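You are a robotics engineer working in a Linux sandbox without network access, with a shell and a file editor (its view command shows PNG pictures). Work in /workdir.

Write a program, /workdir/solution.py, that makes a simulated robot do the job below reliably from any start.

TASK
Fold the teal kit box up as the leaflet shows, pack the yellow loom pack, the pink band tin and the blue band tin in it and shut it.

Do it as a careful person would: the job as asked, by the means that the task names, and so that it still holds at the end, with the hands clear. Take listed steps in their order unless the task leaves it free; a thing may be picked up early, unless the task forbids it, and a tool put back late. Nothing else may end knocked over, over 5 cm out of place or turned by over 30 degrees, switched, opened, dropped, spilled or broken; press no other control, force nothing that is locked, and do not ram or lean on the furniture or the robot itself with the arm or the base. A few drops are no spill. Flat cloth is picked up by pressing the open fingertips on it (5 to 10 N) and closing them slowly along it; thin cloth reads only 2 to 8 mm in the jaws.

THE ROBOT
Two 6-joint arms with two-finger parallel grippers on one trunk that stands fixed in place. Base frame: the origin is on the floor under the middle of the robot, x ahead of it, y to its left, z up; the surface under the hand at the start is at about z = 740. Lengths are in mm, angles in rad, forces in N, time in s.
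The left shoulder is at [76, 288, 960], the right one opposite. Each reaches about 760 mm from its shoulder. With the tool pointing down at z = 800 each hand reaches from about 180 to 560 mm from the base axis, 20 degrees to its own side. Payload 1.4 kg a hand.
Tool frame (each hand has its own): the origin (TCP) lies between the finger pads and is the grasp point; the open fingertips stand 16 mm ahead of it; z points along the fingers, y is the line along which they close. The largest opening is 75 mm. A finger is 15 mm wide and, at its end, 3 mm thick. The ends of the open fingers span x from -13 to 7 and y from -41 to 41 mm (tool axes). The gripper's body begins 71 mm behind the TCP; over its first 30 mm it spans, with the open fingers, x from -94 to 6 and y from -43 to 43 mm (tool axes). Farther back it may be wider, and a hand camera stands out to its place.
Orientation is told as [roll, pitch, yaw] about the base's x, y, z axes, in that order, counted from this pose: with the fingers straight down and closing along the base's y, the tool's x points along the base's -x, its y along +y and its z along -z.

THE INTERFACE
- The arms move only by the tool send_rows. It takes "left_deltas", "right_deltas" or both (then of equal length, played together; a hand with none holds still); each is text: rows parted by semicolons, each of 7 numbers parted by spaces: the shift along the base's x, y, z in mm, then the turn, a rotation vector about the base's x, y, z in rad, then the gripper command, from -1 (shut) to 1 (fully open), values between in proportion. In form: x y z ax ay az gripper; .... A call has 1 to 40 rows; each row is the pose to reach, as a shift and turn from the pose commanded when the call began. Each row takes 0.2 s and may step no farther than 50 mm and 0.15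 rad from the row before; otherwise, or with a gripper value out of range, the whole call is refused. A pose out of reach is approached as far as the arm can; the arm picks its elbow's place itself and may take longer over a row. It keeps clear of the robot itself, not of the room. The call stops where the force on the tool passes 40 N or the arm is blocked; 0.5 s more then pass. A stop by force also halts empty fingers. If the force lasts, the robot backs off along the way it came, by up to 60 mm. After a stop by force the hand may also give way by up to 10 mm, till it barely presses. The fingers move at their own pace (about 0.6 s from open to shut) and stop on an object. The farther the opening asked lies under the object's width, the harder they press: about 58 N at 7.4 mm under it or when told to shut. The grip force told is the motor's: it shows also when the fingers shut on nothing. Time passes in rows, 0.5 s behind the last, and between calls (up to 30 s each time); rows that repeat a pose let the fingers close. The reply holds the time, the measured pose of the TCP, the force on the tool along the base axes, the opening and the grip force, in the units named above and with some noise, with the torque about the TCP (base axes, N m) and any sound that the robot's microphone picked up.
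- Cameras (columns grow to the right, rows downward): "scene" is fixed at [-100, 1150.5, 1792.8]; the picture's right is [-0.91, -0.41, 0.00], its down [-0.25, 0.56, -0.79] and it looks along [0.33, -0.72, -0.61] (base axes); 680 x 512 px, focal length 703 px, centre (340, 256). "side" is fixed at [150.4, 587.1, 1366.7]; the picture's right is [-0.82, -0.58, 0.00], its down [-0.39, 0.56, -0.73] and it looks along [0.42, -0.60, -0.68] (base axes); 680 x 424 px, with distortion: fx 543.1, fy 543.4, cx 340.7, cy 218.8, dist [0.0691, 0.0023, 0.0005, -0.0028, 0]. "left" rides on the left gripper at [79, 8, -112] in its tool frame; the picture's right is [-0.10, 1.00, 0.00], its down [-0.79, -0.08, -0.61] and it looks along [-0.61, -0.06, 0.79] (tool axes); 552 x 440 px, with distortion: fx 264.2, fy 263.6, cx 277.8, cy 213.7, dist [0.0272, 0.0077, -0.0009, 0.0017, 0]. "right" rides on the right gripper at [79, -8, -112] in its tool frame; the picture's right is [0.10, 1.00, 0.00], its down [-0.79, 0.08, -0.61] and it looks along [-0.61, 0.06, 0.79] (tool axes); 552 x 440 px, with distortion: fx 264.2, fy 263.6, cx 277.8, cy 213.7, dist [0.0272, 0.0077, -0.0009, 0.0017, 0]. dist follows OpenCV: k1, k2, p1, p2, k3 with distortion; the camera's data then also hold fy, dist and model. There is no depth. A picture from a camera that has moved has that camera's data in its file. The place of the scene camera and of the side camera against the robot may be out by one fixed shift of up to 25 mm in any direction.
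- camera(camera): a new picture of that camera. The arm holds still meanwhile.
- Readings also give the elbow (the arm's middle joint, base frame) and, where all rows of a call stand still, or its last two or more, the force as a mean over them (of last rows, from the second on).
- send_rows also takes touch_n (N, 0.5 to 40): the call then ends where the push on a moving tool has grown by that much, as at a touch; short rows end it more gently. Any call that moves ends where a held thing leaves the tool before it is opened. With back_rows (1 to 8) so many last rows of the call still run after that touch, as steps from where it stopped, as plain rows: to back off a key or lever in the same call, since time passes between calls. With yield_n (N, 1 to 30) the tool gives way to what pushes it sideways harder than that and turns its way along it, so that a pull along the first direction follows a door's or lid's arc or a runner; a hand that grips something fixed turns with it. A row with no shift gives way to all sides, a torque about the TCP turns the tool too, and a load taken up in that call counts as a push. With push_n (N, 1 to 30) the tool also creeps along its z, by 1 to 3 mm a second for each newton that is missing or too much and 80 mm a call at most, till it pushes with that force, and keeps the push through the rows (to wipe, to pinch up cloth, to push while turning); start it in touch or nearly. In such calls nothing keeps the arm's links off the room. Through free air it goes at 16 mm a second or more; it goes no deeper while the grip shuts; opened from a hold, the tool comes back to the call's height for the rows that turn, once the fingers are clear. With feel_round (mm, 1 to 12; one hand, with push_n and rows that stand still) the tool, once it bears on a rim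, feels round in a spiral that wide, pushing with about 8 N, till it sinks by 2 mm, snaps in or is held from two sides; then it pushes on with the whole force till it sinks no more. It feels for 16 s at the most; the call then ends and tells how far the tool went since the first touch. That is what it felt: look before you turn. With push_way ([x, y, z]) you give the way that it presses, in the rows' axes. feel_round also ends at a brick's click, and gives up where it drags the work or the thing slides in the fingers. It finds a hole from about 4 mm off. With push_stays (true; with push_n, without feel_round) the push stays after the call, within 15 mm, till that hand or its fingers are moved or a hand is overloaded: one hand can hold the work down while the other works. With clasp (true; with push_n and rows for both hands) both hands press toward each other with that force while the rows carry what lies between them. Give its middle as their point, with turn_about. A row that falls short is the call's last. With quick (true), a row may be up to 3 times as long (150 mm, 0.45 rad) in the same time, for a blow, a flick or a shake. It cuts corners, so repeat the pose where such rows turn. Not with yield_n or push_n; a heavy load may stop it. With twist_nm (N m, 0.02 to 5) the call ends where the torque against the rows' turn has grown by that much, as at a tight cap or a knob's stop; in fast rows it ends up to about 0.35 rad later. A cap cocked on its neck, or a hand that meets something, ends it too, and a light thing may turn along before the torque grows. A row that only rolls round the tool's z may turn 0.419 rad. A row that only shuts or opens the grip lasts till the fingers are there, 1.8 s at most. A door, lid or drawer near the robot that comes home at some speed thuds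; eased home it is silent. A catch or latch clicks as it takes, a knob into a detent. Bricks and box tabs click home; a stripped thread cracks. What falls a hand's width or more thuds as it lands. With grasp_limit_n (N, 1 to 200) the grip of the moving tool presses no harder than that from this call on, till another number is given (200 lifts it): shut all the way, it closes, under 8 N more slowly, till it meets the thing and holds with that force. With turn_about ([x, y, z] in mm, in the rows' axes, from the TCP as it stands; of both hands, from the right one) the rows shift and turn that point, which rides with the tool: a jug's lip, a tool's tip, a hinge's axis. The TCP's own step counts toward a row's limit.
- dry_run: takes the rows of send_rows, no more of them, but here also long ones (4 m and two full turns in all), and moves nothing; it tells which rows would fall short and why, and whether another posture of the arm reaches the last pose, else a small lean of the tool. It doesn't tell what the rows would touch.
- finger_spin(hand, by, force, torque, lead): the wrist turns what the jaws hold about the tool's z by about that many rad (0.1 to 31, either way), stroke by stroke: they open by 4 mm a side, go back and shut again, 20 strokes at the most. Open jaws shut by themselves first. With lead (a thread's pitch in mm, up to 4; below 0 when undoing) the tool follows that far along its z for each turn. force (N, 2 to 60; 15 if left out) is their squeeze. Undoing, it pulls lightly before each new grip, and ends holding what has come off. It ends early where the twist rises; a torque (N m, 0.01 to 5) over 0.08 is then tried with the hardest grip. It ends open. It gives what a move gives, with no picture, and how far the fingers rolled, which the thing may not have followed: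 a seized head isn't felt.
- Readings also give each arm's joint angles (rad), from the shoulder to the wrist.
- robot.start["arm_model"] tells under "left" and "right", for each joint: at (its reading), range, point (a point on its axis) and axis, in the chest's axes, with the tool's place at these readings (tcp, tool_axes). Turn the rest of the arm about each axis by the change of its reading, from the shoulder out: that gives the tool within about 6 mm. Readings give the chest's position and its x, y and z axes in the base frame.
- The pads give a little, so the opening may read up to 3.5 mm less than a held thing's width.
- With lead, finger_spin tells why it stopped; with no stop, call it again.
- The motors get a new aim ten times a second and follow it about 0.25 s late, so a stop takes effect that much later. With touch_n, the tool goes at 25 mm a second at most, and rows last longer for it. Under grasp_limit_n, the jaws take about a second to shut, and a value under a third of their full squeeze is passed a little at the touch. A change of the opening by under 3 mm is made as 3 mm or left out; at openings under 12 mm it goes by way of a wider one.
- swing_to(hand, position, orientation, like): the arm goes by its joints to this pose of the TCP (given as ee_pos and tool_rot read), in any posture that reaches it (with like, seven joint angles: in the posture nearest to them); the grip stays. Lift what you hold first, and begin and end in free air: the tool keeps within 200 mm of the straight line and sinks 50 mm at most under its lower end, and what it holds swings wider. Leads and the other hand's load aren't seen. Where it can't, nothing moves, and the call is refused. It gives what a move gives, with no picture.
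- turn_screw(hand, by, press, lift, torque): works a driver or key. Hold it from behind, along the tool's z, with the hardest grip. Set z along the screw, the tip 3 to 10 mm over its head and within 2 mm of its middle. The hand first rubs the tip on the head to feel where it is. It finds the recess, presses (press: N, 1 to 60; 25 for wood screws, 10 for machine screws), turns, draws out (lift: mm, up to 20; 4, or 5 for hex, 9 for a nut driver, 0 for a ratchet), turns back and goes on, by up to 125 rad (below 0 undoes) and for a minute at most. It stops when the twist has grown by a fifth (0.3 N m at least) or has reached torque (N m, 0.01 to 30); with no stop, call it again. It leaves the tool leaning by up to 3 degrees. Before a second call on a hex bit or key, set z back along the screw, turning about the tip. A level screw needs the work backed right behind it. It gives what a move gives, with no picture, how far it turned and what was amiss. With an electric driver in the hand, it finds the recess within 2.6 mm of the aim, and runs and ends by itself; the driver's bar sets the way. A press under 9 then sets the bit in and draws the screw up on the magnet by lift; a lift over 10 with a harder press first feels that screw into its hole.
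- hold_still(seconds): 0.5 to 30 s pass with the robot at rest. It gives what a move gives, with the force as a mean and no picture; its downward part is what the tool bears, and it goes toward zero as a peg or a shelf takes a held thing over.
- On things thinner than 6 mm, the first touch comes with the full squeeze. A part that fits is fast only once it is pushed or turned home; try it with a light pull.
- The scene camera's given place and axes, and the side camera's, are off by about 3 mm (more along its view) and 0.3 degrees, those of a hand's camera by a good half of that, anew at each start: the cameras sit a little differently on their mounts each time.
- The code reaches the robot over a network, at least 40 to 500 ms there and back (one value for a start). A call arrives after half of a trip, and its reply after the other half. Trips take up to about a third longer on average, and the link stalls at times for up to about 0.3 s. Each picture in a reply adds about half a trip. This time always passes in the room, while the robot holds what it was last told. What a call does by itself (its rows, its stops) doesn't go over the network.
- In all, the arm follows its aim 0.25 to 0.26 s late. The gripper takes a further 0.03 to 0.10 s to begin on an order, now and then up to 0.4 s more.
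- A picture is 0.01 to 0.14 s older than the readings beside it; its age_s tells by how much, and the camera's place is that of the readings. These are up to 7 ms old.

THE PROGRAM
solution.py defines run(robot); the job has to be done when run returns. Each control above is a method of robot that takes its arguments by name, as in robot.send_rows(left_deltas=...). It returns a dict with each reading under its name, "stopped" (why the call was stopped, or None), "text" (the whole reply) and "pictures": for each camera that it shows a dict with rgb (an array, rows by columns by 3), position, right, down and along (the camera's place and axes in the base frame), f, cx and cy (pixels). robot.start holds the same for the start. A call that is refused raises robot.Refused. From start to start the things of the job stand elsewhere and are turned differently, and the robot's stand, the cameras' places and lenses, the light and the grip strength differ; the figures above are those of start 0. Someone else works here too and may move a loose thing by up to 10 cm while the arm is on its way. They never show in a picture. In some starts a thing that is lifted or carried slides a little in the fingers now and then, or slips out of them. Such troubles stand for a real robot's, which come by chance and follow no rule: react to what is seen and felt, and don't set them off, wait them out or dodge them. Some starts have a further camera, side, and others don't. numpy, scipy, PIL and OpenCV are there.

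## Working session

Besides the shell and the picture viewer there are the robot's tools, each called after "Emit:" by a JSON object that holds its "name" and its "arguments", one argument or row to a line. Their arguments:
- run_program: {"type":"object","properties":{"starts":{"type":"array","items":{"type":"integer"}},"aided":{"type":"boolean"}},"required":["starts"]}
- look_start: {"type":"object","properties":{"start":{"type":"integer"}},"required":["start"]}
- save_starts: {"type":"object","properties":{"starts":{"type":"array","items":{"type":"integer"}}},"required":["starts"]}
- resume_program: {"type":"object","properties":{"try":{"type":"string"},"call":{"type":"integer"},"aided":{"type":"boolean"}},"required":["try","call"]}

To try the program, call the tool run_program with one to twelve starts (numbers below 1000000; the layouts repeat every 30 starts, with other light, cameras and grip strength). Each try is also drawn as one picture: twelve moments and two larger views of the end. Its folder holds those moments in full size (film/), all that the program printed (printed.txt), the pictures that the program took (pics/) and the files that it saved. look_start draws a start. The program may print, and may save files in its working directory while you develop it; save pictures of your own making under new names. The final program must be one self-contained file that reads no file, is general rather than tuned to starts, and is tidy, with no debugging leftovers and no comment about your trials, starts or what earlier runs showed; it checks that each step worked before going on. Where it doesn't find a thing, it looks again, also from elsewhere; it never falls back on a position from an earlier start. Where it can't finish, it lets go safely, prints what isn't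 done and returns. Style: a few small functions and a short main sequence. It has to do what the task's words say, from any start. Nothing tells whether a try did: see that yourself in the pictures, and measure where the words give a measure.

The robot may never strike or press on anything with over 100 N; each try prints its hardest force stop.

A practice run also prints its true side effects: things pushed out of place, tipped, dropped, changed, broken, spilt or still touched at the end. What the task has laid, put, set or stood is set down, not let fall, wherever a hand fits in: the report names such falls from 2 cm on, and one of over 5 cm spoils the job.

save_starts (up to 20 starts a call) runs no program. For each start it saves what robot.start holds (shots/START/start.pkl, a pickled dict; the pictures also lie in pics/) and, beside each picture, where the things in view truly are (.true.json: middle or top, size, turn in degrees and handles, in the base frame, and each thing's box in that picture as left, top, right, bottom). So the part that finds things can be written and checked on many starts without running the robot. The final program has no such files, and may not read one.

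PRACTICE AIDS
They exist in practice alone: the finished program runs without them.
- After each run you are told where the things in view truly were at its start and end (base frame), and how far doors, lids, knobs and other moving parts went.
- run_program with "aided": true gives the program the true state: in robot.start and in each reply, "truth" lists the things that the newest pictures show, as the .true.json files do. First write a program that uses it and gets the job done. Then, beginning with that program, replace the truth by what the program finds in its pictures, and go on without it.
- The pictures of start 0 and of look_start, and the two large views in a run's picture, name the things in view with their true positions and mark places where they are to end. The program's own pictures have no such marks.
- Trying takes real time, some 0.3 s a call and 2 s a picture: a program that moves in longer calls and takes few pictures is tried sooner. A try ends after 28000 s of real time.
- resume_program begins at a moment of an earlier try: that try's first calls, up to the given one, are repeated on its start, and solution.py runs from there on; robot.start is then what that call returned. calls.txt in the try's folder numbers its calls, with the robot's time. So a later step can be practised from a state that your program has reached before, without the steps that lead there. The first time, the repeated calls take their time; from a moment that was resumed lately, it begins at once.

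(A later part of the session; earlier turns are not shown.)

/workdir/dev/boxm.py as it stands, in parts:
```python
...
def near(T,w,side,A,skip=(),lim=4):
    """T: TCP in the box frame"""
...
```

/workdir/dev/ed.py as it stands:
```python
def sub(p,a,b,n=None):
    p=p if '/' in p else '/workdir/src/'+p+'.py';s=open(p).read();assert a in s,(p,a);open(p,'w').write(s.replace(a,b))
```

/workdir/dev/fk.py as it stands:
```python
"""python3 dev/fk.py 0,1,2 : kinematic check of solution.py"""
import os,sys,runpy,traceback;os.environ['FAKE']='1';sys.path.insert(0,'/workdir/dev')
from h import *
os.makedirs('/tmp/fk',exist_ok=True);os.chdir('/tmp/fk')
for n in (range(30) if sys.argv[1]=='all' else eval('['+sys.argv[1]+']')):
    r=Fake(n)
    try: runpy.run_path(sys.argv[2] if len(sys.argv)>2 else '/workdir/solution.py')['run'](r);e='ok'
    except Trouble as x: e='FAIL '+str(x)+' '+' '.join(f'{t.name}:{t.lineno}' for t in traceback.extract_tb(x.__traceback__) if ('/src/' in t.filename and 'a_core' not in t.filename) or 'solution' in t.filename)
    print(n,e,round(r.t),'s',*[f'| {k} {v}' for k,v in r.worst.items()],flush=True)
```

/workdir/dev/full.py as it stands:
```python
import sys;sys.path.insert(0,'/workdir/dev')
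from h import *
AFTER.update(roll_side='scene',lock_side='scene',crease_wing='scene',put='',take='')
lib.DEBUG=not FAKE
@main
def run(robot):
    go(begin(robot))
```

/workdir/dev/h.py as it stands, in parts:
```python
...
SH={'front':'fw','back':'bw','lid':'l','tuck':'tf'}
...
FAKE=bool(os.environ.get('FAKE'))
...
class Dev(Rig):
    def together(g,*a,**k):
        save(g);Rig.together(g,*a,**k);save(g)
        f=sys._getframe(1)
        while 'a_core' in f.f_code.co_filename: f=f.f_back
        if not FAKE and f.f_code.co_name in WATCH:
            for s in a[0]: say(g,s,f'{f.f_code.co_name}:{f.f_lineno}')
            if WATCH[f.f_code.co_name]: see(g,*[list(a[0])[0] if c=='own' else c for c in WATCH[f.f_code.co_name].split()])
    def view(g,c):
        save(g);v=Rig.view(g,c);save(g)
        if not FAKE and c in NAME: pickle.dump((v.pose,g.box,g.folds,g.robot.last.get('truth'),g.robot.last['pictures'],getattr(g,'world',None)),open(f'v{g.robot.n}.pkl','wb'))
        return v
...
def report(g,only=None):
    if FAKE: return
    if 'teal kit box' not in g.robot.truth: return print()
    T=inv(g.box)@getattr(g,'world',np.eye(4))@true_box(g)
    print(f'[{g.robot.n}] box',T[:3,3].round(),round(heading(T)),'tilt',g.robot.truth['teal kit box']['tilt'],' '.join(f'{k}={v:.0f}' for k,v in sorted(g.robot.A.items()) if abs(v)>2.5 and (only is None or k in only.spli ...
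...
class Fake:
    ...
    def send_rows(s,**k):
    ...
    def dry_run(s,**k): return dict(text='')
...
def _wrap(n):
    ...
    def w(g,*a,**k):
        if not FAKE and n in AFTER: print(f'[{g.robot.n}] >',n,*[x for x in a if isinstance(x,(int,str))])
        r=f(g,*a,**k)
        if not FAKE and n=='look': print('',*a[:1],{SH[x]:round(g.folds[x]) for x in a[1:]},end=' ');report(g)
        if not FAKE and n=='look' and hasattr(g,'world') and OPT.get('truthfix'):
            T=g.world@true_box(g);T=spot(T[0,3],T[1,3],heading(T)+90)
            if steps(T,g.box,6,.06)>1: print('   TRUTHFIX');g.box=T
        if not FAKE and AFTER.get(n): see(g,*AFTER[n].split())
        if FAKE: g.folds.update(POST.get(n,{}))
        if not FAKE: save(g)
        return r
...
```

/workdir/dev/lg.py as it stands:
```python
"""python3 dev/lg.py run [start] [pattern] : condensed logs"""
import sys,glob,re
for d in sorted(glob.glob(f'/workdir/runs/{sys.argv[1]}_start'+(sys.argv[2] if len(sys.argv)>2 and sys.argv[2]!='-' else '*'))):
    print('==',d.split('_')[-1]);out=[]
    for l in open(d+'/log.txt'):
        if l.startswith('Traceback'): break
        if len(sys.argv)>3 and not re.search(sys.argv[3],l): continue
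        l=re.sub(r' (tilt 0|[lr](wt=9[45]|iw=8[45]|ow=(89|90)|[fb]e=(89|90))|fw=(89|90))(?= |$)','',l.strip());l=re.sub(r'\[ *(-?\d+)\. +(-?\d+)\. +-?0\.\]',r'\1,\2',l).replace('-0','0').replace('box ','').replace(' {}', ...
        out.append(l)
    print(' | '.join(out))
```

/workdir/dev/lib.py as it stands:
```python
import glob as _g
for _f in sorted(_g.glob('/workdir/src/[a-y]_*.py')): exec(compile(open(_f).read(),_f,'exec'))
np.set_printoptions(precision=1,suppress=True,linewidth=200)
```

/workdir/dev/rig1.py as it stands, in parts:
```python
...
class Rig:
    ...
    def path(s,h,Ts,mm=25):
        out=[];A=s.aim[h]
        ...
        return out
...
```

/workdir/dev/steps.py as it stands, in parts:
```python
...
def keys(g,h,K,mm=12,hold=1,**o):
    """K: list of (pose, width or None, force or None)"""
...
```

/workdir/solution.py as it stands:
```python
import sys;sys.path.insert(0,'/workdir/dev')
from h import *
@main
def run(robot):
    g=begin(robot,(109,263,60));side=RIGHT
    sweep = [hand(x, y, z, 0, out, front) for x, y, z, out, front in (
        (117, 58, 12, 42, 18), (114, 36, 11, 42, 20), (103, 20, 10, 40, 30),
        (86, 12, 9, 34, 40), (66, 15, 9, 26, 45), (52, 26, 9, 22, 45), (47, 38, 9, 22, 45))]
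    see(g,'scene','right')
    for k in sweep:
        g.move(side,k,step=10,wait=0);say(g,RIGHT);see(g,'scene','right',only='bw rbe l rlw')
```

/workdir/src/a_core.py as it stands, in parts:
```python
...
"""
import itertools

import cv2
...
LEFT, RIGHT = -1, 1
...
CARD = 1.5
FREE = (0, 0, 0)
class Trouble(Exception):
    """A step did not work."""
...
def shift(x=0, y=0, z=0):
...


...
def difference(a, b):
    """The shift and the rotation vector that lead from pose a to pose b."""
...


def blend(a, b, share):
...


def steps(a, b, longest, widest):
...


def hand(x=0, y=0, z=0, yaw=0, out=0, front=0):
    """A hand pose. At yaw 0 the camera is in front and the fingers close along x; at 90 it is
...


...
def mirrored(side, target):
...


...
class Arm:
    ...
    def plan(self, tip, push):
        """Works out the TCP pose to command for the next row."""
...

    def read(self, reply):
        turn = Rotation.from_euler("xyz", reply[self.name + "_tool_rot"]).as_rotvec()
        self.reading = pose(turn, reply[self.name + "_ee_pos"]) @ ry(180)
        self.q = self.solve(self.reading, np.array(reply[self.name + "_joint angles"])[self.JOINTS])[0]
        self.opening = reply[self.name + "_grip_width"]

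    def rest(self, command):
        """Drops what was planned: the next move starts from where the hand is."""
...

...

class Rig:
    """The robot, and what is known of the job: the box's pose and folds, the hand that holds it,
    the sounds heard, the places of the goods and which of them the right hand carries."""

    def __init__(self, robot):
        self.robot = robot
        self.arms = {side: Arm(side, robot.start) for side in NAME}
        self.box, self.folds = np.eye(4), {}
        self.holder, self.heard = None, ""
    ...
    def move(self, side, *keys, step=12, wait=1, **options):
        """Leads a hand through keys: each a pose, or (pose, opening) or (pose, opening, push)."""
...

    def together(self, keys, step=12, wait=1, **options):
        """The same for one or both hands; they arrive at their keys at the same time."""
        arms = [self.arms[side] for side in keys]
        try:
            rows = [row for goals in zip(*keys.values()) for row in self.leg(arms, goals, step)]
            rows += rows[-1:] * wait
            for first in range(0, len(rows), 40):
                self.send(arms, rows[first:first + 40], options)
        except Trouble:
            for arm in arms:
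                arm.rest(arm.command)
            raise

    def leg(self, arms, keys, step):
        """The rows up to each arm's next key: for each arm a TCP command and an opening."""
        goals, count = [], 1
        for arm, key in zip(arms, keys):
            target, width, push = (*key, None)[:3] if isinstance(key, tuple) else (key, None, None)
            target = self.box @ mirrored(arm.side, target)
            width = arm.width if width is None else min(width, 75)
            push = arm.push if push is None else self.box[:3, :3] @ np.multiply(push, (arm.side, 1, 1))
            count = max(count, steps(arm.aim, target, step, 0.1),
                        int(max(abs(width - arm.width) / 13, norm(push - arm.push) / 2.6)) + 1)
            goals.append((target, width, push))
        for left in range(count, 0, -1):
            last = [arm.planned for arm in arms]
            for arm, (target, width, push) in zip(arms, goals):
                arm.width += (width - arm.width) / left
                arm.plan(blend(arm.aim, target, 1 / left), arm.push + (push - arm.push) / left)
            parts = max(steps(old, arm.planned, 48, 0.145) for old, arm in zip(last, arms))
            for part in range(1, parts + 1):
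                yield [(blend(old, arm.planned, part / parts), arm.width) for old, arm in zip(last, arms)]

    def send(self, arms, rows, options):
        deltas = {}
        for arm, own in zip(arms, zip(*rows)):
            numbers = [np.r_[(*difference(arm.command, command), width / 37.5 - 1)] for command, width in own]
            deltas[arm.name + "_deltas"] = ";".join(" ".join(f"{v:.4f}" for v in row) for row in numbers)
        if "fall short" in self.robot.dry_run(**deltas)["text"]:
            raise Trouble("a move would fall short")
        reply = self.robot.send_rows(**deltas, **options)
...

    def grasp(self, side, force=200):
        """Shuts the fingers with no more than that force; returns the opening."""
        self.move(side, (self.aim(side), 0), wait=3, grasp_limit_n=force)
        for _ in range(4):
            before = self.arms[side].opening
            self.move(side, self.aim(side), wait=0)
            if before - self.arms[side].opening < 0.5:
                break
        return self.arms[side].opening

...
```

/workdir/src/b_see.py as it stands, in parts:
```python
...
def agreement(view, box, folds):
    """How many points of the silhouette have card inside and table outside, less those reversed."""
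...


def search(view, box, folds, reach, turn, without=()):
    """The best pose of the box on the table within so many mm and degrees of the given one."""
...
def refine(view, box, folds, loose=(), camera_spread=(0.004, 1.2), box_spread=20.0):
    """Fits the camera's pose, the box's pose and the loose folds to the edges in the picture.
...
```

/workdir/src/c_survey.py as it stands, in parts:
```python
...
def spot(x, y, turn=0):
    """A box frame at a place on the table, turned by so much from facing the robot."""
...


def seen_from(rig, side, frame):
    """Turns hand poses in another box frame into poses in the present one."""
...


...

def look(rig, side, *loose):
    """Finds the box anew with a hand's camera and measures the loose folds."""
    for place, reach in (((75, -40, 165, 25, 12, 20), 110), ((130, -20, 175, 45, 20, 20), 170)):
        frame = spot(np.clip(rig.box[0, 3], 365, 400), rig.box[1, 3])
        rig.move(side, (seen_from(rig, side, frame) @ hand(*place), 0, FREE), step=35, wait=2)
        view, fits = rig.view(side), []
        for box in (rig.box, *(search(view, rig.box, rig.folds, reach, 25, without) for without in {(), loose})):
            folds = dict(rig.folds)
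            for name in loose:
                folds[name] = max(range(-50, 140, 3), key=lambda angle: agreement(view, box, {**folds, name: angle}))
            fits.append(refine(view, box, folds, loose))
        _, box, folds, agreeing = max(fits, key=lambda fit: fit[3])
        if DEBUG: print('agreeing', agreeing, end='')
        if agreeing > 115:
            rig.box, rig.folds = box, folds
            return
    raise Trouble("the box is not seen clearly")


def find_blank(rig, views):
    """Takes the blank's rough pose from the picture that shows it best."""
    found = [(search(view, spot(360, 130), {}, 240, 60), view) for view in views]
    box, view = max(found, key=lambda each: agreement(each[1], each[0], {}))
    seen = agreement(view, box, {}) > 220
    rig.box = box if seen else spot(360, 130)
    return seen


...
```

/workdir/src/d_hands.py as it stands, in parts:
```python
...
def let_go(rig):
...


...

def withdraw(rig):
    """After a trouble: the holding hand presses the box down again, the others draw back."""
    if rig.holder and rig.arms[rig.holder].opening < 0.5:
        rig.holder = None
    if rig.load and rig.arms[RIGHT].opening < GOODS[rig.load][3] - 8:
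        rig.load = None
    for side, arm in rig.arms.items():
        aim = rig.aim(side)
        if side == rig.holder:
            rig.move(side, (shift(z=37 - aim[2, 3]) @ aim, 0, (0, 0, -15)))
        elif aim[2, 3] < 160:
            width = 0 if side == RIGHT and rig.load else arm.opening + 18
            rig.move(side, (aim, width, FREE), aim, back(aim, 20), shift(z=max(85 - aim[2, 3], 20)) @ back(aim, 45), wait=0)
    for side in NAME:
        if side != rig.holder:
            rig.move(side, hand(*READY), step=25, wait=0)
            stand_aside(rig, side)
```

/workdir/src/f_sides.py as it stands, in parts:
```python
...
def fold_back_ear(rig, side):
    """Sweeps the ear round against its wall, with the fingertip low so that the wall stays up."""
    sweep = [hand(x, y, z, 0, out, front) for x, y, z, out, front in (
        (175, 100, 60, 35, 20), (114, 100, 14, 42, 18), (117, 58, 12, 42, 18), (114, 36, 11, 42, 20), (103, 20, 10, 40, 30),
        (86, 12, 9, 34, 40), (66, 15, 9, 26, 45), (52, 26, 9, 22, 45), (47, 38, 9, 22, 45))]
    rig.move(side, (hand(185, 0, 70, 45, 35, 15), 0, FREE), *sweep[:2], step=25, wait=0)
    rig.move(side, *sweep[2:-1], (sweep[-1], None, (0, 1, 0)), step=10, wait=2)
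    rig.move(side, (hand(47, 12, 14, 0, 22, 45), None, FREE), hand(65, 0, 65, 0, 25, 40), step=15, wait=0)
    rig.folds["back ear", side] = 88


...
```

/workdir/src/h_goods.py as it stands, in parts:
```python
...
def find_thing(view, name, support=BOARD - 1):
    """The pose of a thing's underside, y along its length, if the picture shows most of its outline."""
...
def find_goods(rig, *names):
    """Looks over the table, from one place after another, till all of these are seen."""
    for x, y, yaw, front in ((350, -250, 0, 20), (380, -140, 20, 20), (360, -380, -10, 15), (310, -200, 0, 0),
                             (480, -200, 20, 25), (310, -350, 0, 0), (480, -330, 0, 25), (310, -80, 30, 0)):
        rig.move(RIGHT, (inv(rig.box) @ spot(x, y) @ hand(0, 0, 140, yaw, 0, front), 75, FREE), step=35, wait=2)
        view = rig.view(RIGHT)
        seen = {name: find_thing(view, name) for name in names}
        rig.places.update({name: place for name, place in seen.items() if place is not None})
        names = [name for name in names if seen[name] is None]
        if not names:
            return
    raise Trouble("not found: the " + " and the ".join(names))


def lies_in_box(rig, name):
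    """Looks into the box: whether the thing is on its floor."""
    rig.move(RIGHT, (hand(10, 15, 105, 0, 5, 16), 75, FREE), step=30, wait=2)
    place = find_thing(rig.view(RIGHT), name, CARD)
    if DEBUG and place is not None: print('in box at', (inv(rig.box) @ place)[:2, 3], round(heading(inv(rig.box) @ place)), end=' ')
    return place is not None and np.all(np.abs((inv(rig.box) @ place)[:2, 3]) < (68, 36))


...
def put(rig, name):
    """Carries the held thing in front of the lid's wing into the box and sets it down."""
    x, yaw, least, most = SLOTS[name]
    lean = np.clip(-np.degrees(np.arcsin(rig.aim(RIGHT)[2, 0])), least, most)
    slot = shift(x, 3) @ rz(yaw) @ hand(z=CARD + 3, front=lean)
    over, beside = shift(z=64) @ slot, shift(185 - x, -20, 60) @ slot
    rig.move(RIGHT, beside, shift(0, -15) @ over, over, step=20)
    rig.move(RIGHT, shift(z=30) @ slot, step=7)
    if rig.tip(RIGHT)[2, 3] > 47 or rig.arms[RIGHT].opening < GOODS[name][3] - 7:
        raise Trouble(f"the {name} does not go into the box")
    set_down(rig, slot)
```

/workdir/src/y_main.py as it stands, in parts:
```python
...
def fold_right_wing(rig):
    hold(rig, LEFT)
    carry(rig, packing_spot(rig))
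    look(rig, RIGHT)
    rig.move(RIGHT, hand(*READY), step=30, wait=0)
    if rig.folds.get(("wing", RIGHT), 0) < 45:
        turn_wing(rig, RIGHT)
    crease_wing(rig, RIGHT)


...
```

```bash
cd /workdir && python3 dev/lg.py 109 50; python3 dev/lg.py 109 57 | cut -c1-5000; cat runs/112_start60/log.txt | cut -c1-200 | head -60
```

```text
== start50
[0] #0 | calibrated -1 9 1.8 | calibrated 1 9 1.7 | agreeing 279 -1 [63] -3,7 1 | still [ 1.4 0.7  0. ] | [63] #1 | yell 0.89 pink 0.3 blue 0.57 pink 0.3 pink 0.3 pink 0.67 [77] #2 | agreeing 302 -1 [88] 2,1 0 | agreeing 305 -1 [99] 1,1 0 | agreeing 305 -1 [110] 2,1 -1 | agreeing 229 -1 {bw: 35} [161] -1,0 0 bw=34 llw=48 | [161] #3 | agreeing 193 -1 {fw: 21} [204] 2,0 0 bw=27 fw=21 lfe=45 llw=38 | [204] #4 | agreeing 244 -1 {bw: 95} [239] 0,2 -1 bw=96 fw=18 lbe=-33 lfe=23 llw=39 | [239] #5 | agreeing 198 1 [258] 0,-2 0 bw=95 lbe=-33 lfe=24 llw=39 | [270] > roll_side 1 | ! 286 heard: click | [289] [0. -1.  1.] 0 lfe=24 riw=93 rwt=86 | [289] > lock_side 1 | [298] -1,0 0 bw=88 lbe=-33 lfe=24 llw=39 rwt=90 | [298] #6 | agreeing 202 1 [305] 2,1 0 lfe=24 llw=39 riw=89 rwt=90 | agreeing 226 -1 [316] 2,1 0 bw=88 llw=39 riw=89 rwt=90 | [328] > roll_side -1 | ! 344 heard: click | [347] 2,3 0 llw=81 riw=89 rwt=90 | [347] > lock_side -1 | [356] 3,3 0 bw=89 l=-5 llw=81 riw=89 rwt=90 | [356] #7 | [356] > crease_wing -1 | [365] 3,3 0 bw=90 llw=91 riw=89 rwt=90 | [367] #8 | agreeing 295 -1 [374] 2,0 0 l=-4 llw=91 riw=89 rwt=90 | agreeing 114agreeing 101Trying to fold the lids right wing: the is not seen clearly | at fold_right_wing:62 look:40 | agreeing 116 1 [397] 1,-2 -2 bw=90 l=-4 llw=91 | agreeing 117 1 [408] 0,-2 -3 bw=90 l=-4 llw=91 | [416] > crease_wing 1 | [425] 1,0 -3 bw=90 llw=91 lwt=96 rlw=95 rwt=90 | [425] #9 | agreeing 254 1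 {l: -52} [438] 2,1 0 bw=89 l=-44 lwt=96 riw=89 rlw=95 rwt=90 tf=72 | [438] #10 | agreeing 261 1 [441] 2,1 0 bw=89 l=-44 lwt=96 riw=89 rlw=95 rwt=90 tf=72 | [441] > take yellow loom pack | yell 0.88 [456] > put yellow loom pack | yell 0.87 in at [0.6  0.2] -178 [469] #11 | agreeing 265 1 [472] 1,1 1 bw=89 l=-44 lwt=96 riw=89 rlw=95 rwt=90 tf=72 | [472] > take pink band tin | pink 0.75 [487] > put pink band tin | pink 0.59 in at [-45.9   4.2] 89 [502] #12 | agreeing 253 1 [505] 2,2 0 bw=89 l=-44 lwt=96 riw=89 rlw=95 rwt=90 tf=71 | [505] > take blue band tin | blue 0.6 [520] > put blue band tin | blue 0.55 in at [46.   3.9] 91 [533] #13 | agreeing 345 -1 [538] 2,1 -1 llw=90 lwt=96 riw=89 rwt=90 | agreeing 219 1 [549] 2,1 0 bw=89 llw=90 rlw=95 rwt=90 | agreeing 451 -1 {l: 80} [572] 1,2 0 bw=91 l=89 llw=90 tf=90
== start57
[0] #0 | calibrated -1 9 2.0 | calibrated 1 9 1.6 | agreeing 316 -1 [63] -3,-1 1 | still [ 1.  0.6  0. ] | [63] #1 | yell 0.88 pink 0.63 blue 0.53 agreeing 372 -1 [83] 0,0 -1 | agreeing 359 -1 [100] 0,0 0 | [102] #2 | agreeing 342 -1 [113] 0,0 0 | agreeing 255 -1 {bw: 34} [164] -2,0 0 bw=33 llw=48 | [164] #3 | agreeing 166 -1 {fw: 23} [207] 3,2 -1 bw=24 fw=21 lfe=45 llw=39 | [207] #4 | agreeing 227 -1 {bw: 95} [236] -4,0 0 bw=96 fw=18 lbe=-30 lfe=19 llw=38 | [236] #5 | agreeing 211 1 [255] -1,-3 0 bw=94 lbe=-30 lfe=19 llw=38 | [267] > roll_side 1 | ! 283 heard: click | [286] -1,-1 0 fw=88 lfe=19 | [286] > lock_side 1 | [295] -1,-1 0 bw=88 fw=88 lbe=-30 lfe=19 llw=38 | [295] #6 | agreeing 203 1 [302] 2,2 0 lbe=-30 lfe=19 llw=38 | agreeing 199 -1 [313] 0,1 -1 bw=88 llw=38 | [325] > roll_side -1 | ! 341 heard: click | [344] 1,2 -1 llw=81 | [344] > lock_side -1 | [353] 1,2 -1 bw=89 l=-7 llw=81 | [353] #7 | [353] > crease_wing -1 | [362] 1,2 -1 bw=90 llw=95 | [364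] #8 | agreeing 256 -1 [371] 0,0 0 l=-5 llw=95 | agreeing 106agreeing 105Trying to fold the lids right wing: the is not seen clearly | at fold_right_wing:62 look:40 | agreeing 119 1 [394] 0,-15 -2 bw=90 l=-5 llw=95 | agreeing 110agreeing 118 1 [408] -1,-17 -2 bw=90 l=-5 llw=95 | [416] > crease_wing 1 | [425] 0,-9 -2 bw=89 llw=95 rlw=94 | [425] #9 | agreeing 257 1 {l: -57} [438] 1,0 0 bw=89 l=-47 rlw=94 tf=74 | [438] #10 | agreeing 251 1 [441] 1,-1 0 bw=89 l=-47 rlw=94 tf=74 | [441] > take yellow loom pack | yell 0.85 [456] > put yellow loom pack | yell 0.81 in at [0.3 1.7] -177 [469] #11 | agreeing 249 1 [472] 1,-1 0 bw=89 l=-47 rlw=94 tf=74 | [472] > take pink band tin | pink 0.61 [487] > put pink band tin | pink 0.5 in at [-48.6   6.6] 87 [500] #12 | agreeing 229 1 [503] 0,2 0 rlw=94 tf=74 | [503] > take blue band tin | blue 0.54 [518] > put blue band tin | Trying to pack the blue band tin: something is in the way of the blue band tin | at pack:83 put:140 set_down:124 | agreeing 430 -1 [537] -1,1 0 bw=89 l=-46 llw=95 tf=74 | [545] > put blue band tin | Trying to pack the blue band tin: something is in the way of the blue band tin | at pack:83 put:140 set_down:124 | agreeing 411 -1 [564] -1,1 0 bw=89 l=-46 llw=95 tf=74 | [572] > put blue band tin | Trying to pack the blue band tin: something is in the way of the blue band tin | at pack:83 put:140 set_down:124 | agreeing 421 -1 [591] -1,1 0 bw=89 l=-46 llw=95 tf=74 | [599] > put blue band tin | Trying to pack the blue band tin: something is in the way of the blue band tin | at pack:83 put:140 set_down:124 | Not done: pack the blue band tin
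[265] box [-1. -2.  0.] 0 tilt 0 bw=95 fw=89 lfe=25 llw=37 rbe=-35
[267]  r aim [117.  58.  12.] at [118.3  56.3   9.3] F [-0.3  0.3 -0.1] w 0.0
[269] box [-1. -2.  0.] 0 tilt 0 rbe=-34
[271]  r aim [114.  36.  11.] at [115.3  34.9   8.5] F [-0.3  0.3 -0.5] w 0.0
[273] box [-1. -2.  0.] 0 tilt 0 rbe=-34
[275]  r aim [103.  20.  10.] at [103.2  19.7   9.1] F [-0.2  0.4 -0.2] w 0.0
[277] box [-1. -2.  0.] 0 tilt 0 rbe=-34
[279]  r aim [86. 12.  9.] at [85.8 12.5  9.6] F [ 0.5 -0.6  0.3] w 0.0
[281] box [-1. -2.  0.] 0 tilt 0 bw=95 rbe=-34
[283]  r aim [66. 15.  9.] at [66.6 16.1  9.2] F [ 0.2 -0.2  0.3] w 0.0
[285] box [-1. -2.  0.] 0 tilt 0 bw=95 rbe=-34
[287]  r aim [52. 26.  9.] at [51.8 25.3  9.4] F [-0.7  0.7 -0.8] w 0.0
[289] box [-1. -2.  0.] 0 tilt 0 bw=92 rbe=-34
[291]  r aim [47. 38.  9.] at [47.  37.2  9.3] F [-0.3  0.6 -0.6] w 0.0
[293] box [-1. -2.  0.] 0 tilt 0 bw=87 rbe=-34
```

```bash
cd /workdir && for r in 109 105 104 103; do for d in runs/${r}_start*; do echo -n "$d: "; grep -A2 "#4" $d/log.txt | grep -m1 "'bw'" | cut -c1-160; echo; done; done | grep -v '^$'
```

```text
runs/109_start50: agreeing 244 -1 {'bw': 95} [239] box [-0.  2.  0.] -1 tilt 0 bw=96 fw=18 lbe=-33 lfe=23 llw=39
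runs/109_start57: agreeing 227 -1 {'bw': 95} [236] box [-4.  0.  0.] 0 tilt 0 bw=96 fw=18 lbe=-30 lfe=19 llw=38
runs/109_start60: agreeing 221 -1 {'bw': 96} [242] box [-3. -0.  0.] -1 tilt 0 bw=97 fw=18 lbe=-31 lfe=25 llw=37
runs/109_start65: agreeing 257 -1 {'bw': 96} [233] box [-1.  1.  0.] -1 tilt 0 bw=97 fw=18 lbe=-31 lfe=26 llw=36
runs/109_start66: agreeing 253 -1 {'bw': 95} [260] box [-2.  1.  0.] 0 tilt 0 bw=96 fw=19 lbe=-30 lfe=30 llw=37
runs/109_start71: agreeing 225 -1 {'bw': 97} [245] box [0. 0. 0.] 0 tilt 0 bw=95 fw=18 lbe=-34 lfe=23 llw=36
runs/109_start74: agreeing 226 -1 {'bw': 96} [213] box [ 1. -1.  0.] 0 tilt 0 bw=97 fw=19 lbe=-31 lfe=24 llw=35
runs/109_start89: agreeing 260 -1 {'bw': 94} [212] box [-1.  2.  0.] 0 tilt 0 bw=95 fw=19 lbe=-30 lfe=30 llw=36
runs/105_start20: 
runs/105_start27: 
runs/105_start30: 
runs/105_start35: 
runs/105_start36: 
runs/105_start41: 
runs/105_start44: 
runs/105_start59: 
runs/104_start20: 
runs/103_start20: 
```

```bash
cd /workdir && cp -r src bak/src_112 && cat > /tmp/e1.py <<'EOF'
import sys;sys.path.insert(0,'/workdir/dev')
from ed import sub
s=open('/workdir/src/a_core.py').read()
a=s.index('    def together(');b=s.index('    def grasp(')
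s=s[:a]+'''    def together(self, keys, step=12, wait=1, **options):
        """The same for one or both hands; they arrive at their keys at the same time."""
        arms = [self.arms[side] for side in keys]
        try:
            rows = [row for goals in zip(*keys.values()) for row in leg(arms, map(self.goal, arms, goals), step)]
            rows += rows[-1:] * wait
            while rows:
                rows = self.send(spaced(rows), options)
        except Trouble:
            for arm in arms:
                arm.rest(arm.command)
            raise

    def goal(self, arm, key):
        """A key's pose, opening and push in the base frame; what it leaves out stays as it is."""
        target, width, push = (*key, None)[:3] if isinstance(key, tuple) else (key, None, None)
        return (self.box @ mirrored(arm.side, target), arm.width if width is None else min(width, 75),
                arm.push if push is None else self.box[:3, :3] @ np.multiply(push, (arm.side, 1, 1)))

    def send(self, rows, options):
        """Plays as many rows as one call takes; returns those that are left."""
        deltas = {arm.name + "_deltas": ";".join(arm.words(*row[arm]) for row in rows[:40]) for arm in rows[0]}
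        if "fall short" in self.robot.dry_run(**deltas)["text"]:
            raise Trouble("a move would fall short")
        reply = self.robot.send_rows(**deltas, **options)
        self.heard += reply["text"]
        stop = re.search(r"row (\\d+)", reply["stopped"] or "")
        played = min(int(stop[1]) if stop else 40, len(rows))
        for arm, order in rows[played - 1].items():
            arm.command, arm.told = order
        for arm in self.arms.values():
            arm.read(reply)
        if not reply["stopped"]:
            return rows[played:]
        # Card that slides out from between open fingers ends a call too; the move then simply goes on.
        if any(f"({arm.name} hand): the held thing left" in reply["stopped"] and arm.told > 2 for arm in rows[0]):
            orders = {arm: (arm.command, arm.told) for arm in self.arms.values()}
            for arm in orders:
                arm.command = arm.reading
            return [{**orders, **row} for row in rows[played - 1:]]
        for arm in self.arms.values():
            arm.rest(arm.reading)
        raise Trouble(reply["stopped"])

'''+s[b:]
a=s.index('class Rig:')
s=s[:a]+'''def leg(arms, goals, step):
    """The rows that lead the arms to their goals: in each, a TCP command and an opening for each arm."""
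    goals = dict(zip(arms, goals))
    count = max(max(steps(arm.aim, target, step, 0.1), int(abs(width - arm.width) / 13) + 1, int(norm(push - arm.push) / 2.6) + 1)
                for arm, (target, width, push) in goals.items())
    for left in range(count, 0, -1):
        for arm, (target, width, push) in goals.items():
            arm.width += (width - arm.width) / left
            arm.plan(blend(arm.aim, target, 1 / left), arm.push + (push - arm.push) / left)
        yield {arm: (arm.planned, arm.width) for arm in arms}


def spaced(rows):
    """The same rows, with more put in where a step would be longer than the robot allows."""
    last, fine = {arm: arm.command for arm in rows[0]}, []
    for row in rows:
        parts = max(steps(last[arm], command, 48, 0.145) for arm, (command, _) in row.items())
        fine += [{arm: (blend(last[arm], command, part / parts), width) for arm, (command, width) in row.items()}
                 for part in range(1, parts + 1)]
        last = {arm: command for arm, (command, _) in row.items()}
    return fine


'''+s[a:]
s=s.replace('''    def read(self, reply):''','''    def words(self, command, width):
        """A row as the robot takes it."""
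        return " ".join(f"{v:.4f}" for v in np.r_[(*difference(self.command, command), width / 37.5 - 1)])

    def read(self, reply):''').replace('import itertools\n','import re\n')
open('/workdir/src/a_core.py','w').write(s)

s=open('/workdir/src/c_survey.py').read()
a=s.index('def look(');b=s.index('def find_blank(')
s=s[:a]+'''def locate(rig, view, *loose, reach=110):
    """Finds the box anew in a picture and measures the loose folds; tells whether it is seen clearly."""
    fits = []
    for box in (rig.box, *(search(view, rig.box, rig.folds, reach, 25, without) for without in {(), loose})):
        folds = dict(rig.folds)
        for name in loose:
            folds[name] = max(range(-50, 140, 3), key=lambda angle: agreement(view, box, {**folds, name: angle}))
        fits.append(refine(view, box, folds, loose))
    _, box, folds, agreeing = max(fits, key=lambda fit: fit[3])
    if DEBUG: print('agreeing', agreeing, end='')
    if agreeing > 115:
        rig.box, rig.folds = box, folds
    return agreeing > 115


def look(rig, side, *loose):
    """Looks at the box with a hand's camera, if need be from a second place."""
    for place, reach in (((75, -40, 165, 25, 12, 20), 110), ((130, -20, 175, 45, 20, 20), 170)):
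        frame = spot(np.clip(rig.box[0, 3], 365, 400), rig.box[1, 3])
        rig.move(side, (seen_from(rig, side, frame) @ hand(*place), 0, FREE), step=35, wait=2)
        if locate(rig, rig.view(side), *loose, reach=reach):
            return
    raise Trouble("the box is not seen clearly")


'''+s[b:]
open('/workdir/src/c_survey.py','w').write(s)

sub('f_sides','''(175, 100, 60, 35, 20), (114, 100, 14, 42, 18), (117, 58, 12, 42, 18), (114, 36, 11, 42, 20), (103, 20, 10, 40, 30),
        (86, 12, 9, 34, 40), (66, 15, 9, 26, 45), (52, 26, 9, 22, 45), (47, 38, 9, 22, 45))]''',
'''(175, 105, 60, 35, 20), (103, 105, 14, 42, 18), (104, 74, 13, 42, 18), (114, 54, 12, 42, 18), (114, 36, 11, 42, 20),
        (103, 20, 10, 40, 30), (86, 12, 9, 34, 40), (66, 15, 9, 26, 45), (52, 26, 9, 22, 45), (47, 38, 9, 22, 45))]''')
sub('f_sides','''    rig.folds["back ear", side] = 88
''','''    look(rig, side, ("back ear", side))
    if rig.folds["back ear", side] < -10:
        raise Trouble("the finger passed by a back ear")
    rig.folds["back ear", side] = 88
''')
sub('y_main','''    look(rig, RIGHT)
    rig.move(RIGHT, hand(*READY), step=30, wait=0)
    if rig.folds.get(("wing", RIGHT), 0) < 45:''','''    if rig.folds.get(("wing", RIGHT), 0) < 45:''')
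sub('y_main','''                withdraw(rig)
                look(rig, RIGHT if rig.holder == LEFT else LEFT, *loose)''','''                withdraw(rig)
                if rig.folds.get(("inner", RIGHT)) == 90:
                    let_go(rig)
                look(rig, RIGHT if rig.holder else LEFT, *loose)''')
sub('h_goods','''    place = find_thing(rig.view(RIGHT), name, CARD)
''','''    view = rig.view(RIGHT)
    locate(rig, view)
    place = find_thing(view, name, CARD)
''')
sub('h_goods','''    over, beside = shift(z=64) @ slot, shift(185 - x, -20, 60) @ slot
    rig.move(RIGHT, beside, shift(0, -15) @ over, over, step=20)
    rig.move(RIGHT, shift(z=30) @ slot, step=7)
''','''    over = shift(0, -15, 82) @ slot
    rig.move(RIGHT, shift(185 - x, -5) @ over, over, step=20, wait=2)
    locate(rig, rig.view(RIGHT))
    rig.move(RIGHT, over, shift(z=66) @ slot, wait=2)
    rig.move(RIGHT, shift(z=30) @ slot, step=7)
''')
sub('/workdir/dev/h.py',"if not FAKE and n=='look': print('',*a[:1],{SH[x]:round(g.folds[x]) for x in a[1:]},end=' ');report(g)","if not FAKE and n=='locate': print('',{SH[x]:round(g.folds.get(x,0)) for x in a[1:]},end=' ');report(g)")
EOF
python3 /tmp/e1.py && cp dev/full.py solution.py && HIT=1 python3 dev/fk.py 0,5,20,21
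```

```text
Trying to fold and lock the right side: the finger passed by a back ear
   at make_side:47 fold_back_ear:15
Trying to fold and lock the right side: the finger passed by a back ear
   at make_side:47 fold_back_ear:15
Trying to fold and lock the right side: the finger passed by a back ear
   at make_side:47 fold_back_ear:15
Trying to fold and lock the right side: the finger passed by a back ear
   at make_side:47 fold_back_ear:15
Not done: fold and lock the right side
0 ok 371 s | fold_back_wall:99l l/llw/palm:-2 | fold_back_ear:11r r/rfe/palm:3  r/rfe/palm:3
Trying to fold and lock the right side: the finger passed by a back ear
   at make_side:47 fold_back_ear:15
Trying to fold and lock the right side: the finger passed by a back ear
   at make_side:47 fold_back_ear:15
Trying to fold and lock the right side: the finger passed by a back ear
   at make_side:47 fold_back_ear:15
Trying to fold and lock the right side: the finger passed by a back ear
   at make_side:47 fold_back_ear:15
Not done: fold and lock the right side
5 ok 346 s | fold_back_wall:99l l/llw/palm:-2 | fold_back_ear:11r r/rfe/palm:3  r/rfe/palm:3
Trying to fold and lock the right side: the finger passed by a back ear
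   at make_side:47 fold_back_ear:15
Trying to fold and lock the right side: the finger passed by a back ear
   at make_side:47 fold_back_ear:15
Trying to fold and lock the right side: the finger passed by a back ear
   at make_side:47 fold_back_ear:15
Trying to fold and lock the right side: the finger passed by a back ear
   at make_side:47 fold_back_ear:15
Not done: fold and lock the right side
20 ok 351 s | fold_back_wall:99l l/llw/palm:-2 | fold_back_ear:11r r/rfe/palm:3  r/rfe/palm:3
Trying to fold and lock the right side: the finger passed by a back ear
   at make_side:47 fold_back_ear:15
Trying to fold and lock the right side: the finger passed by a back ear
   at make_side:47 fold_back_ear:15
Trying to fold and lock the right side: the finger passed by a back ear
   at make_side:47 fold_back_ear:15
Trying to fold and lock the right side: the finger passed by a back ear
   at make_side:47 fold_back_ear:15
Not done: fold and lock the right side
21 ok 349 s | fold_back_wall:99l l/llw/palm:-2 | raise_front_wall:121l beam31 | fold_back_ear:11r r/rfe/palm:3  r/rfe/palm:3 | let_go:99l joint2
```

```bash
cd /workdir && cat > /tmp/e1.py <<'EOF'
import sys;sys.path.insert(0,'/workdir/dev')
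from ed import sub
sub('f_sides','''    look(rig, side, ("back ear", side))
''','''    rig.folds["back ear", side] = 88
    look(rig, side, ("back ear", side))
''')
EOF
python3 /tmp/e1.py && cp dev/full.py solution.py && HIT=1 python3 dev/fk.py 0,5,20,21
```

```text
0 ok 650 s | fold_back_wall:99l l/llw/palm:-2 | fold_back_ear:11r r/rfe/palm:3 | fold_back_ear:11l l/lfe/palm:2 l/llw/palm:-8 | fold_back_ear:12l l/lfe/palm:3 l/llw/palm:1 | roll_side:62l wrist46 | roll_side:63l wrist46 | lock_side:71l wrist68 | lock_side:72l wrist63 | lift_off:30l wrist63 | turn_wing:22r r/tf/palm:4 | fold_tuck:46r r/tf/palm:-16 r/l/palm:-16 r/rlw/palm:-9 r/tf/motor:-5 r/l/motor:1 r/rlw/motor:2 r/rlw/rod:-2 | fold_tuck:47r r/l/palm:-16 r/tf/palm:-16 r/tf/motor:-8 r/rlw/palm:-9 r/tf/rod:4
5 ok 627 s | fold_back_wall:99l l/llw/palm:-2 | fold_back_ear:11r r/rfe/palm:3 | fold_back_ear:11l l/llw/palm:-8 l/lfe/palm:2 | fold_back_ear:12l l/lfe/palm:3 l/llw/palm:1 | roll_side:62l wrist46 | roll_side:63l wrist46 | lock_side:71l wrist68 | lock_side:72l wrist63 | lift_off:30l wrist63 | turn_wing:22r r/tf/palm:4 | fold_tuck:46r r/tf/palm:-16 r/l/palm:-16 r/rlw/palm:-10 r/tf/motor:-5 r/l/motor:1 r/rlw/motor:2 r/rlw/rod:-2 | fold_tuck:47r r/l/palm:-16 r/tf/palm:-16 r/tf/motor:-8 r/rlw/palm:-9 r/tf/rod:3
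20 ok 636 s | fold_back_wall:99l l/llw/palm:-2 | fold_back_ear:11r r/rfe/palm:3 | fold_back_ear:11l l/lfe/palm:2 l/llw/palm:-8 | fold_back_ear:12l l/lfe/palm:3 l/llw/palm:1 | roll_side:62l wrist46 | roll_side:63l wrist46 | lock_side:72l wrist63 | lift_off:30l wrist63 | turn_wing:22r r/tf/palm:4 | fold_tuck:46r r/tf/palm:-16 r/l/palm:-16 r/rlw/palm:-9 r/tf/motor:-5 r/l/motor:1 r/rlw/motor:2 r/rlw/rod:-2 | fold_tuck:47r r/l/palm:-16 r/tf/palm:-16 r/tf/motor:-8 r/rlw/palm:-9 r/tf/rod:4
21 ok 632 s | fold_back_wall:99l l/llw/palm:-2 | raise_front_wall:121l beam31 | fold_back_ear:11r r/rfe/palm:3 | fold_back_ear:11l l/lfe/palm:2 l/llw/palm:-8 | fold_back_ear:12l l/lfe/palm:3 l/llw/palm:1 | roll_side:62l wrist52 | roll_side:63l wrist52 | lock_side:72l wrist68 | lift_off:30l wrist68 | turn_wing:22r r/tf/palm:4 | fold_tuck:46r r/tf/palm:-16 r/l/palm:-16 r/rlw/palm:-9 r/tf/motor:-5 r/l/motor:1 r/rlw/motor:2 r/rlw/rod:-2 | fold_tuck:47r r/l/palm:-16 r/tf/palm:-16 r/tf/motor:-8 r/rlw/palm:-9 r/tf/rod:4
```

```bash
cd /workdir && cat > /tmp/e1.py <<'EOF'
import sys;sys.path.insert(0,'/workdir/dev')
from ed import sub
sub('f_sides','''(175, 105, 60, 35, 20), (103, 105, 14, 42, 18), (104, 74, 13, 42, 18), (114, 54, 12, 42, 18)''','''(175, 105, 60, 35, 20), (104, 105, 14, 46, 16), (105, 74, 13, 46, 16), (114, 54, 12, 43, 18)''')
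EOF
python3 /tmp/e1.py && HIT=1 python3 dev/fk.py 0,5,20,21,9,13 | sed 's/fold_tuck.*//'
```

```text
0 ok 650 s | fold_back_wall:99l l/llw/palm:-2 | fold_back_ear:11r r/rfe/palm:3 | fold_back_ear:11l l/lfe/palm:2 l/llw/palm:-8 | fold_back_ear:12l l/lfe/palm:3 l/llw/palm:1 | roll_side:62l wrist46 | roll_side:63l wrist46 | lock_side:71l wrist68 | lock_side:72l wrist63 | lift_off:30l wrist63 | turn_wing:22r r/tf/palm:4 | 
5 ok 627 s | fold_back_wall:99l l/llw/palm:-2 | fold_back_ear:11r r/rfe/palm:3 | fold_back_ear:11l l/llw/palm:-8 l/lfe/palm:2 | fold_back_ear:12l l/lfe/palm:3 l/llw/palm:1 | roll_side:62l wrist46 | roll_side:63l wrist46 | lock_side:71l wrist68 | lock_side:72l wrist63 | lift_off:30l wrist63 | turn_wing:22r r/tf/palm:4 | 
20 ok 636 s | fold_back_wall:99l l/llw/palm:-2 | fold_back_ear:11r r/rfe/palm:3 | fold_back_ear:11l l/lfe/palm:2 l/llw/palm:-8 | fold_back_ear:12l l/lfe/palm:3 l/llw/palm:1 | roll_side:62l wrist46 | roll_side:63l wrist46 | lock_side:71l wrist68 | lock_side:72l wrist63 | lift_off:30l wrist63 | turn_wing:22r r/tf/palm:4 | 
21 ok 632 s | fold_back_wall:99l l/llw/palm:-2 | raise_front_wall:121l beam31 | fold_back_ear:11r r/rfe/palm:3 | fold_back_ear:11l l/lfe/palm:2 l/llw/palm:-8 | fold_back_ear:12l l/lfe/palm:3 l/llw/palm:1 | roll_side:62l wrist52 | roll_side:63l wrist52 | lock_side:72l wrist68 | lift_off:30l wrist68 | turn_wing:22r r/tf/palm:4 | 
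9 ok 633 s | fold_back_wall:99l l/llw/palm:-2 | fold_back_ear:11r r/rfe/palm:3 | fold_back_ear:11l l/lfe/palm:2 l/llw/palm:-8 | fold_back_ear:12l l/lfe/palm:3 l/llw/palm:1 | roll_side:62l wrist46 | roll_side:63l wrist46 | lock_side:71l wrist68 | lock_side:72l wrist63 | lift_off:30l wrist63 | turn_wing:22r r/tf/palm:4 | 
13 ok 630 s | fold_back_wall:99l l/llw/palm:-2 | fold_back_ear:11r r/rfe/palm:3 | fold_back_ear:11l l/lfe/palm:2 l/llw/palm:-8 | fold_back_ear:12l l/lfe/palm:3 l/llw/palm:1 | roll_side:62l wrist46 | roll_side:63l wrist46 | lock_side:71l wrist68 | lock_side:72l wrist63 | lift_off:30l wrist63 | turn_wing:22r r/tf/palm:4 | 
```

```bash
cd /workdir && cat > /tmp/t.py <<'EOF'
import os,sys;os.environ['FAKE']='1';sys.path.insert(0,'/workdir/dev')
from h import *
keys=[hand(75,-40,165,25,12,20),hand(185,0,70,45,35,15),hand(175,105,60,0,35,20),hand(104,105,14,0,46,16),hand(105,74,13,0,46,16),hand(114,54,12,0,43,18),hand(114,36,11,0,42,20)]
A=dict(bw=95,fw=90,llw=37,lfe=23,lbe=-33)
for i,(a,b) in enumerate(zip(keys,keys[1:])):
    for t in (0,.25,.5,.75):
        T=mirrored(LEFT,blend(a,b,t))@inv(TIP)
        print(i,t,{k:round(v) for k,v in boxm.near(T,0,1,A,('floor',),6).items()})
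EOF
python3 /tmp/t.py
```

```text
0 0 {}
0 0.25 {}
0 0.5 {}
0 0.75 {}
1 0 {}
1 0.25 {}
1 0.5 {}
1 0.75 {}
2 0 {}
2 0.25 {}
2 0.5 {}
2 0.75 {}
3 0 {}
3 0.25 {}
3 0.5 {('lbe', 'f1'): 1, ('lbe', 'f-1'): 1}
3 0.75 {('lbe', 'f1'): -5, ('lbe', 'f-1'): -5}
4 0 {('lbe', 'f1'): -4, ('lbe', 'f-1'): -5}
4 0.25 {('lbe', 'f1'): -3, ('lbe', 'f-1'): -5}
4 0.5 {('lbe', 'f1'): -1, ('lbe', 'f-1'): -2}
4 0.75 {('lbe', 'f1'): 3, ('lbe', 'f-1'): 2, ('low', 'f1'): 5}
5 0 {('low', 'f1'): 5}
5 0.25 {('low', 'f1'): 5}
5 0.5 {('low', 'f1'): 5, ('low', 'f-1'): 6}
5 0.75 {('low', 'f1'): 4, ('low', 'f-1'): 6}
```

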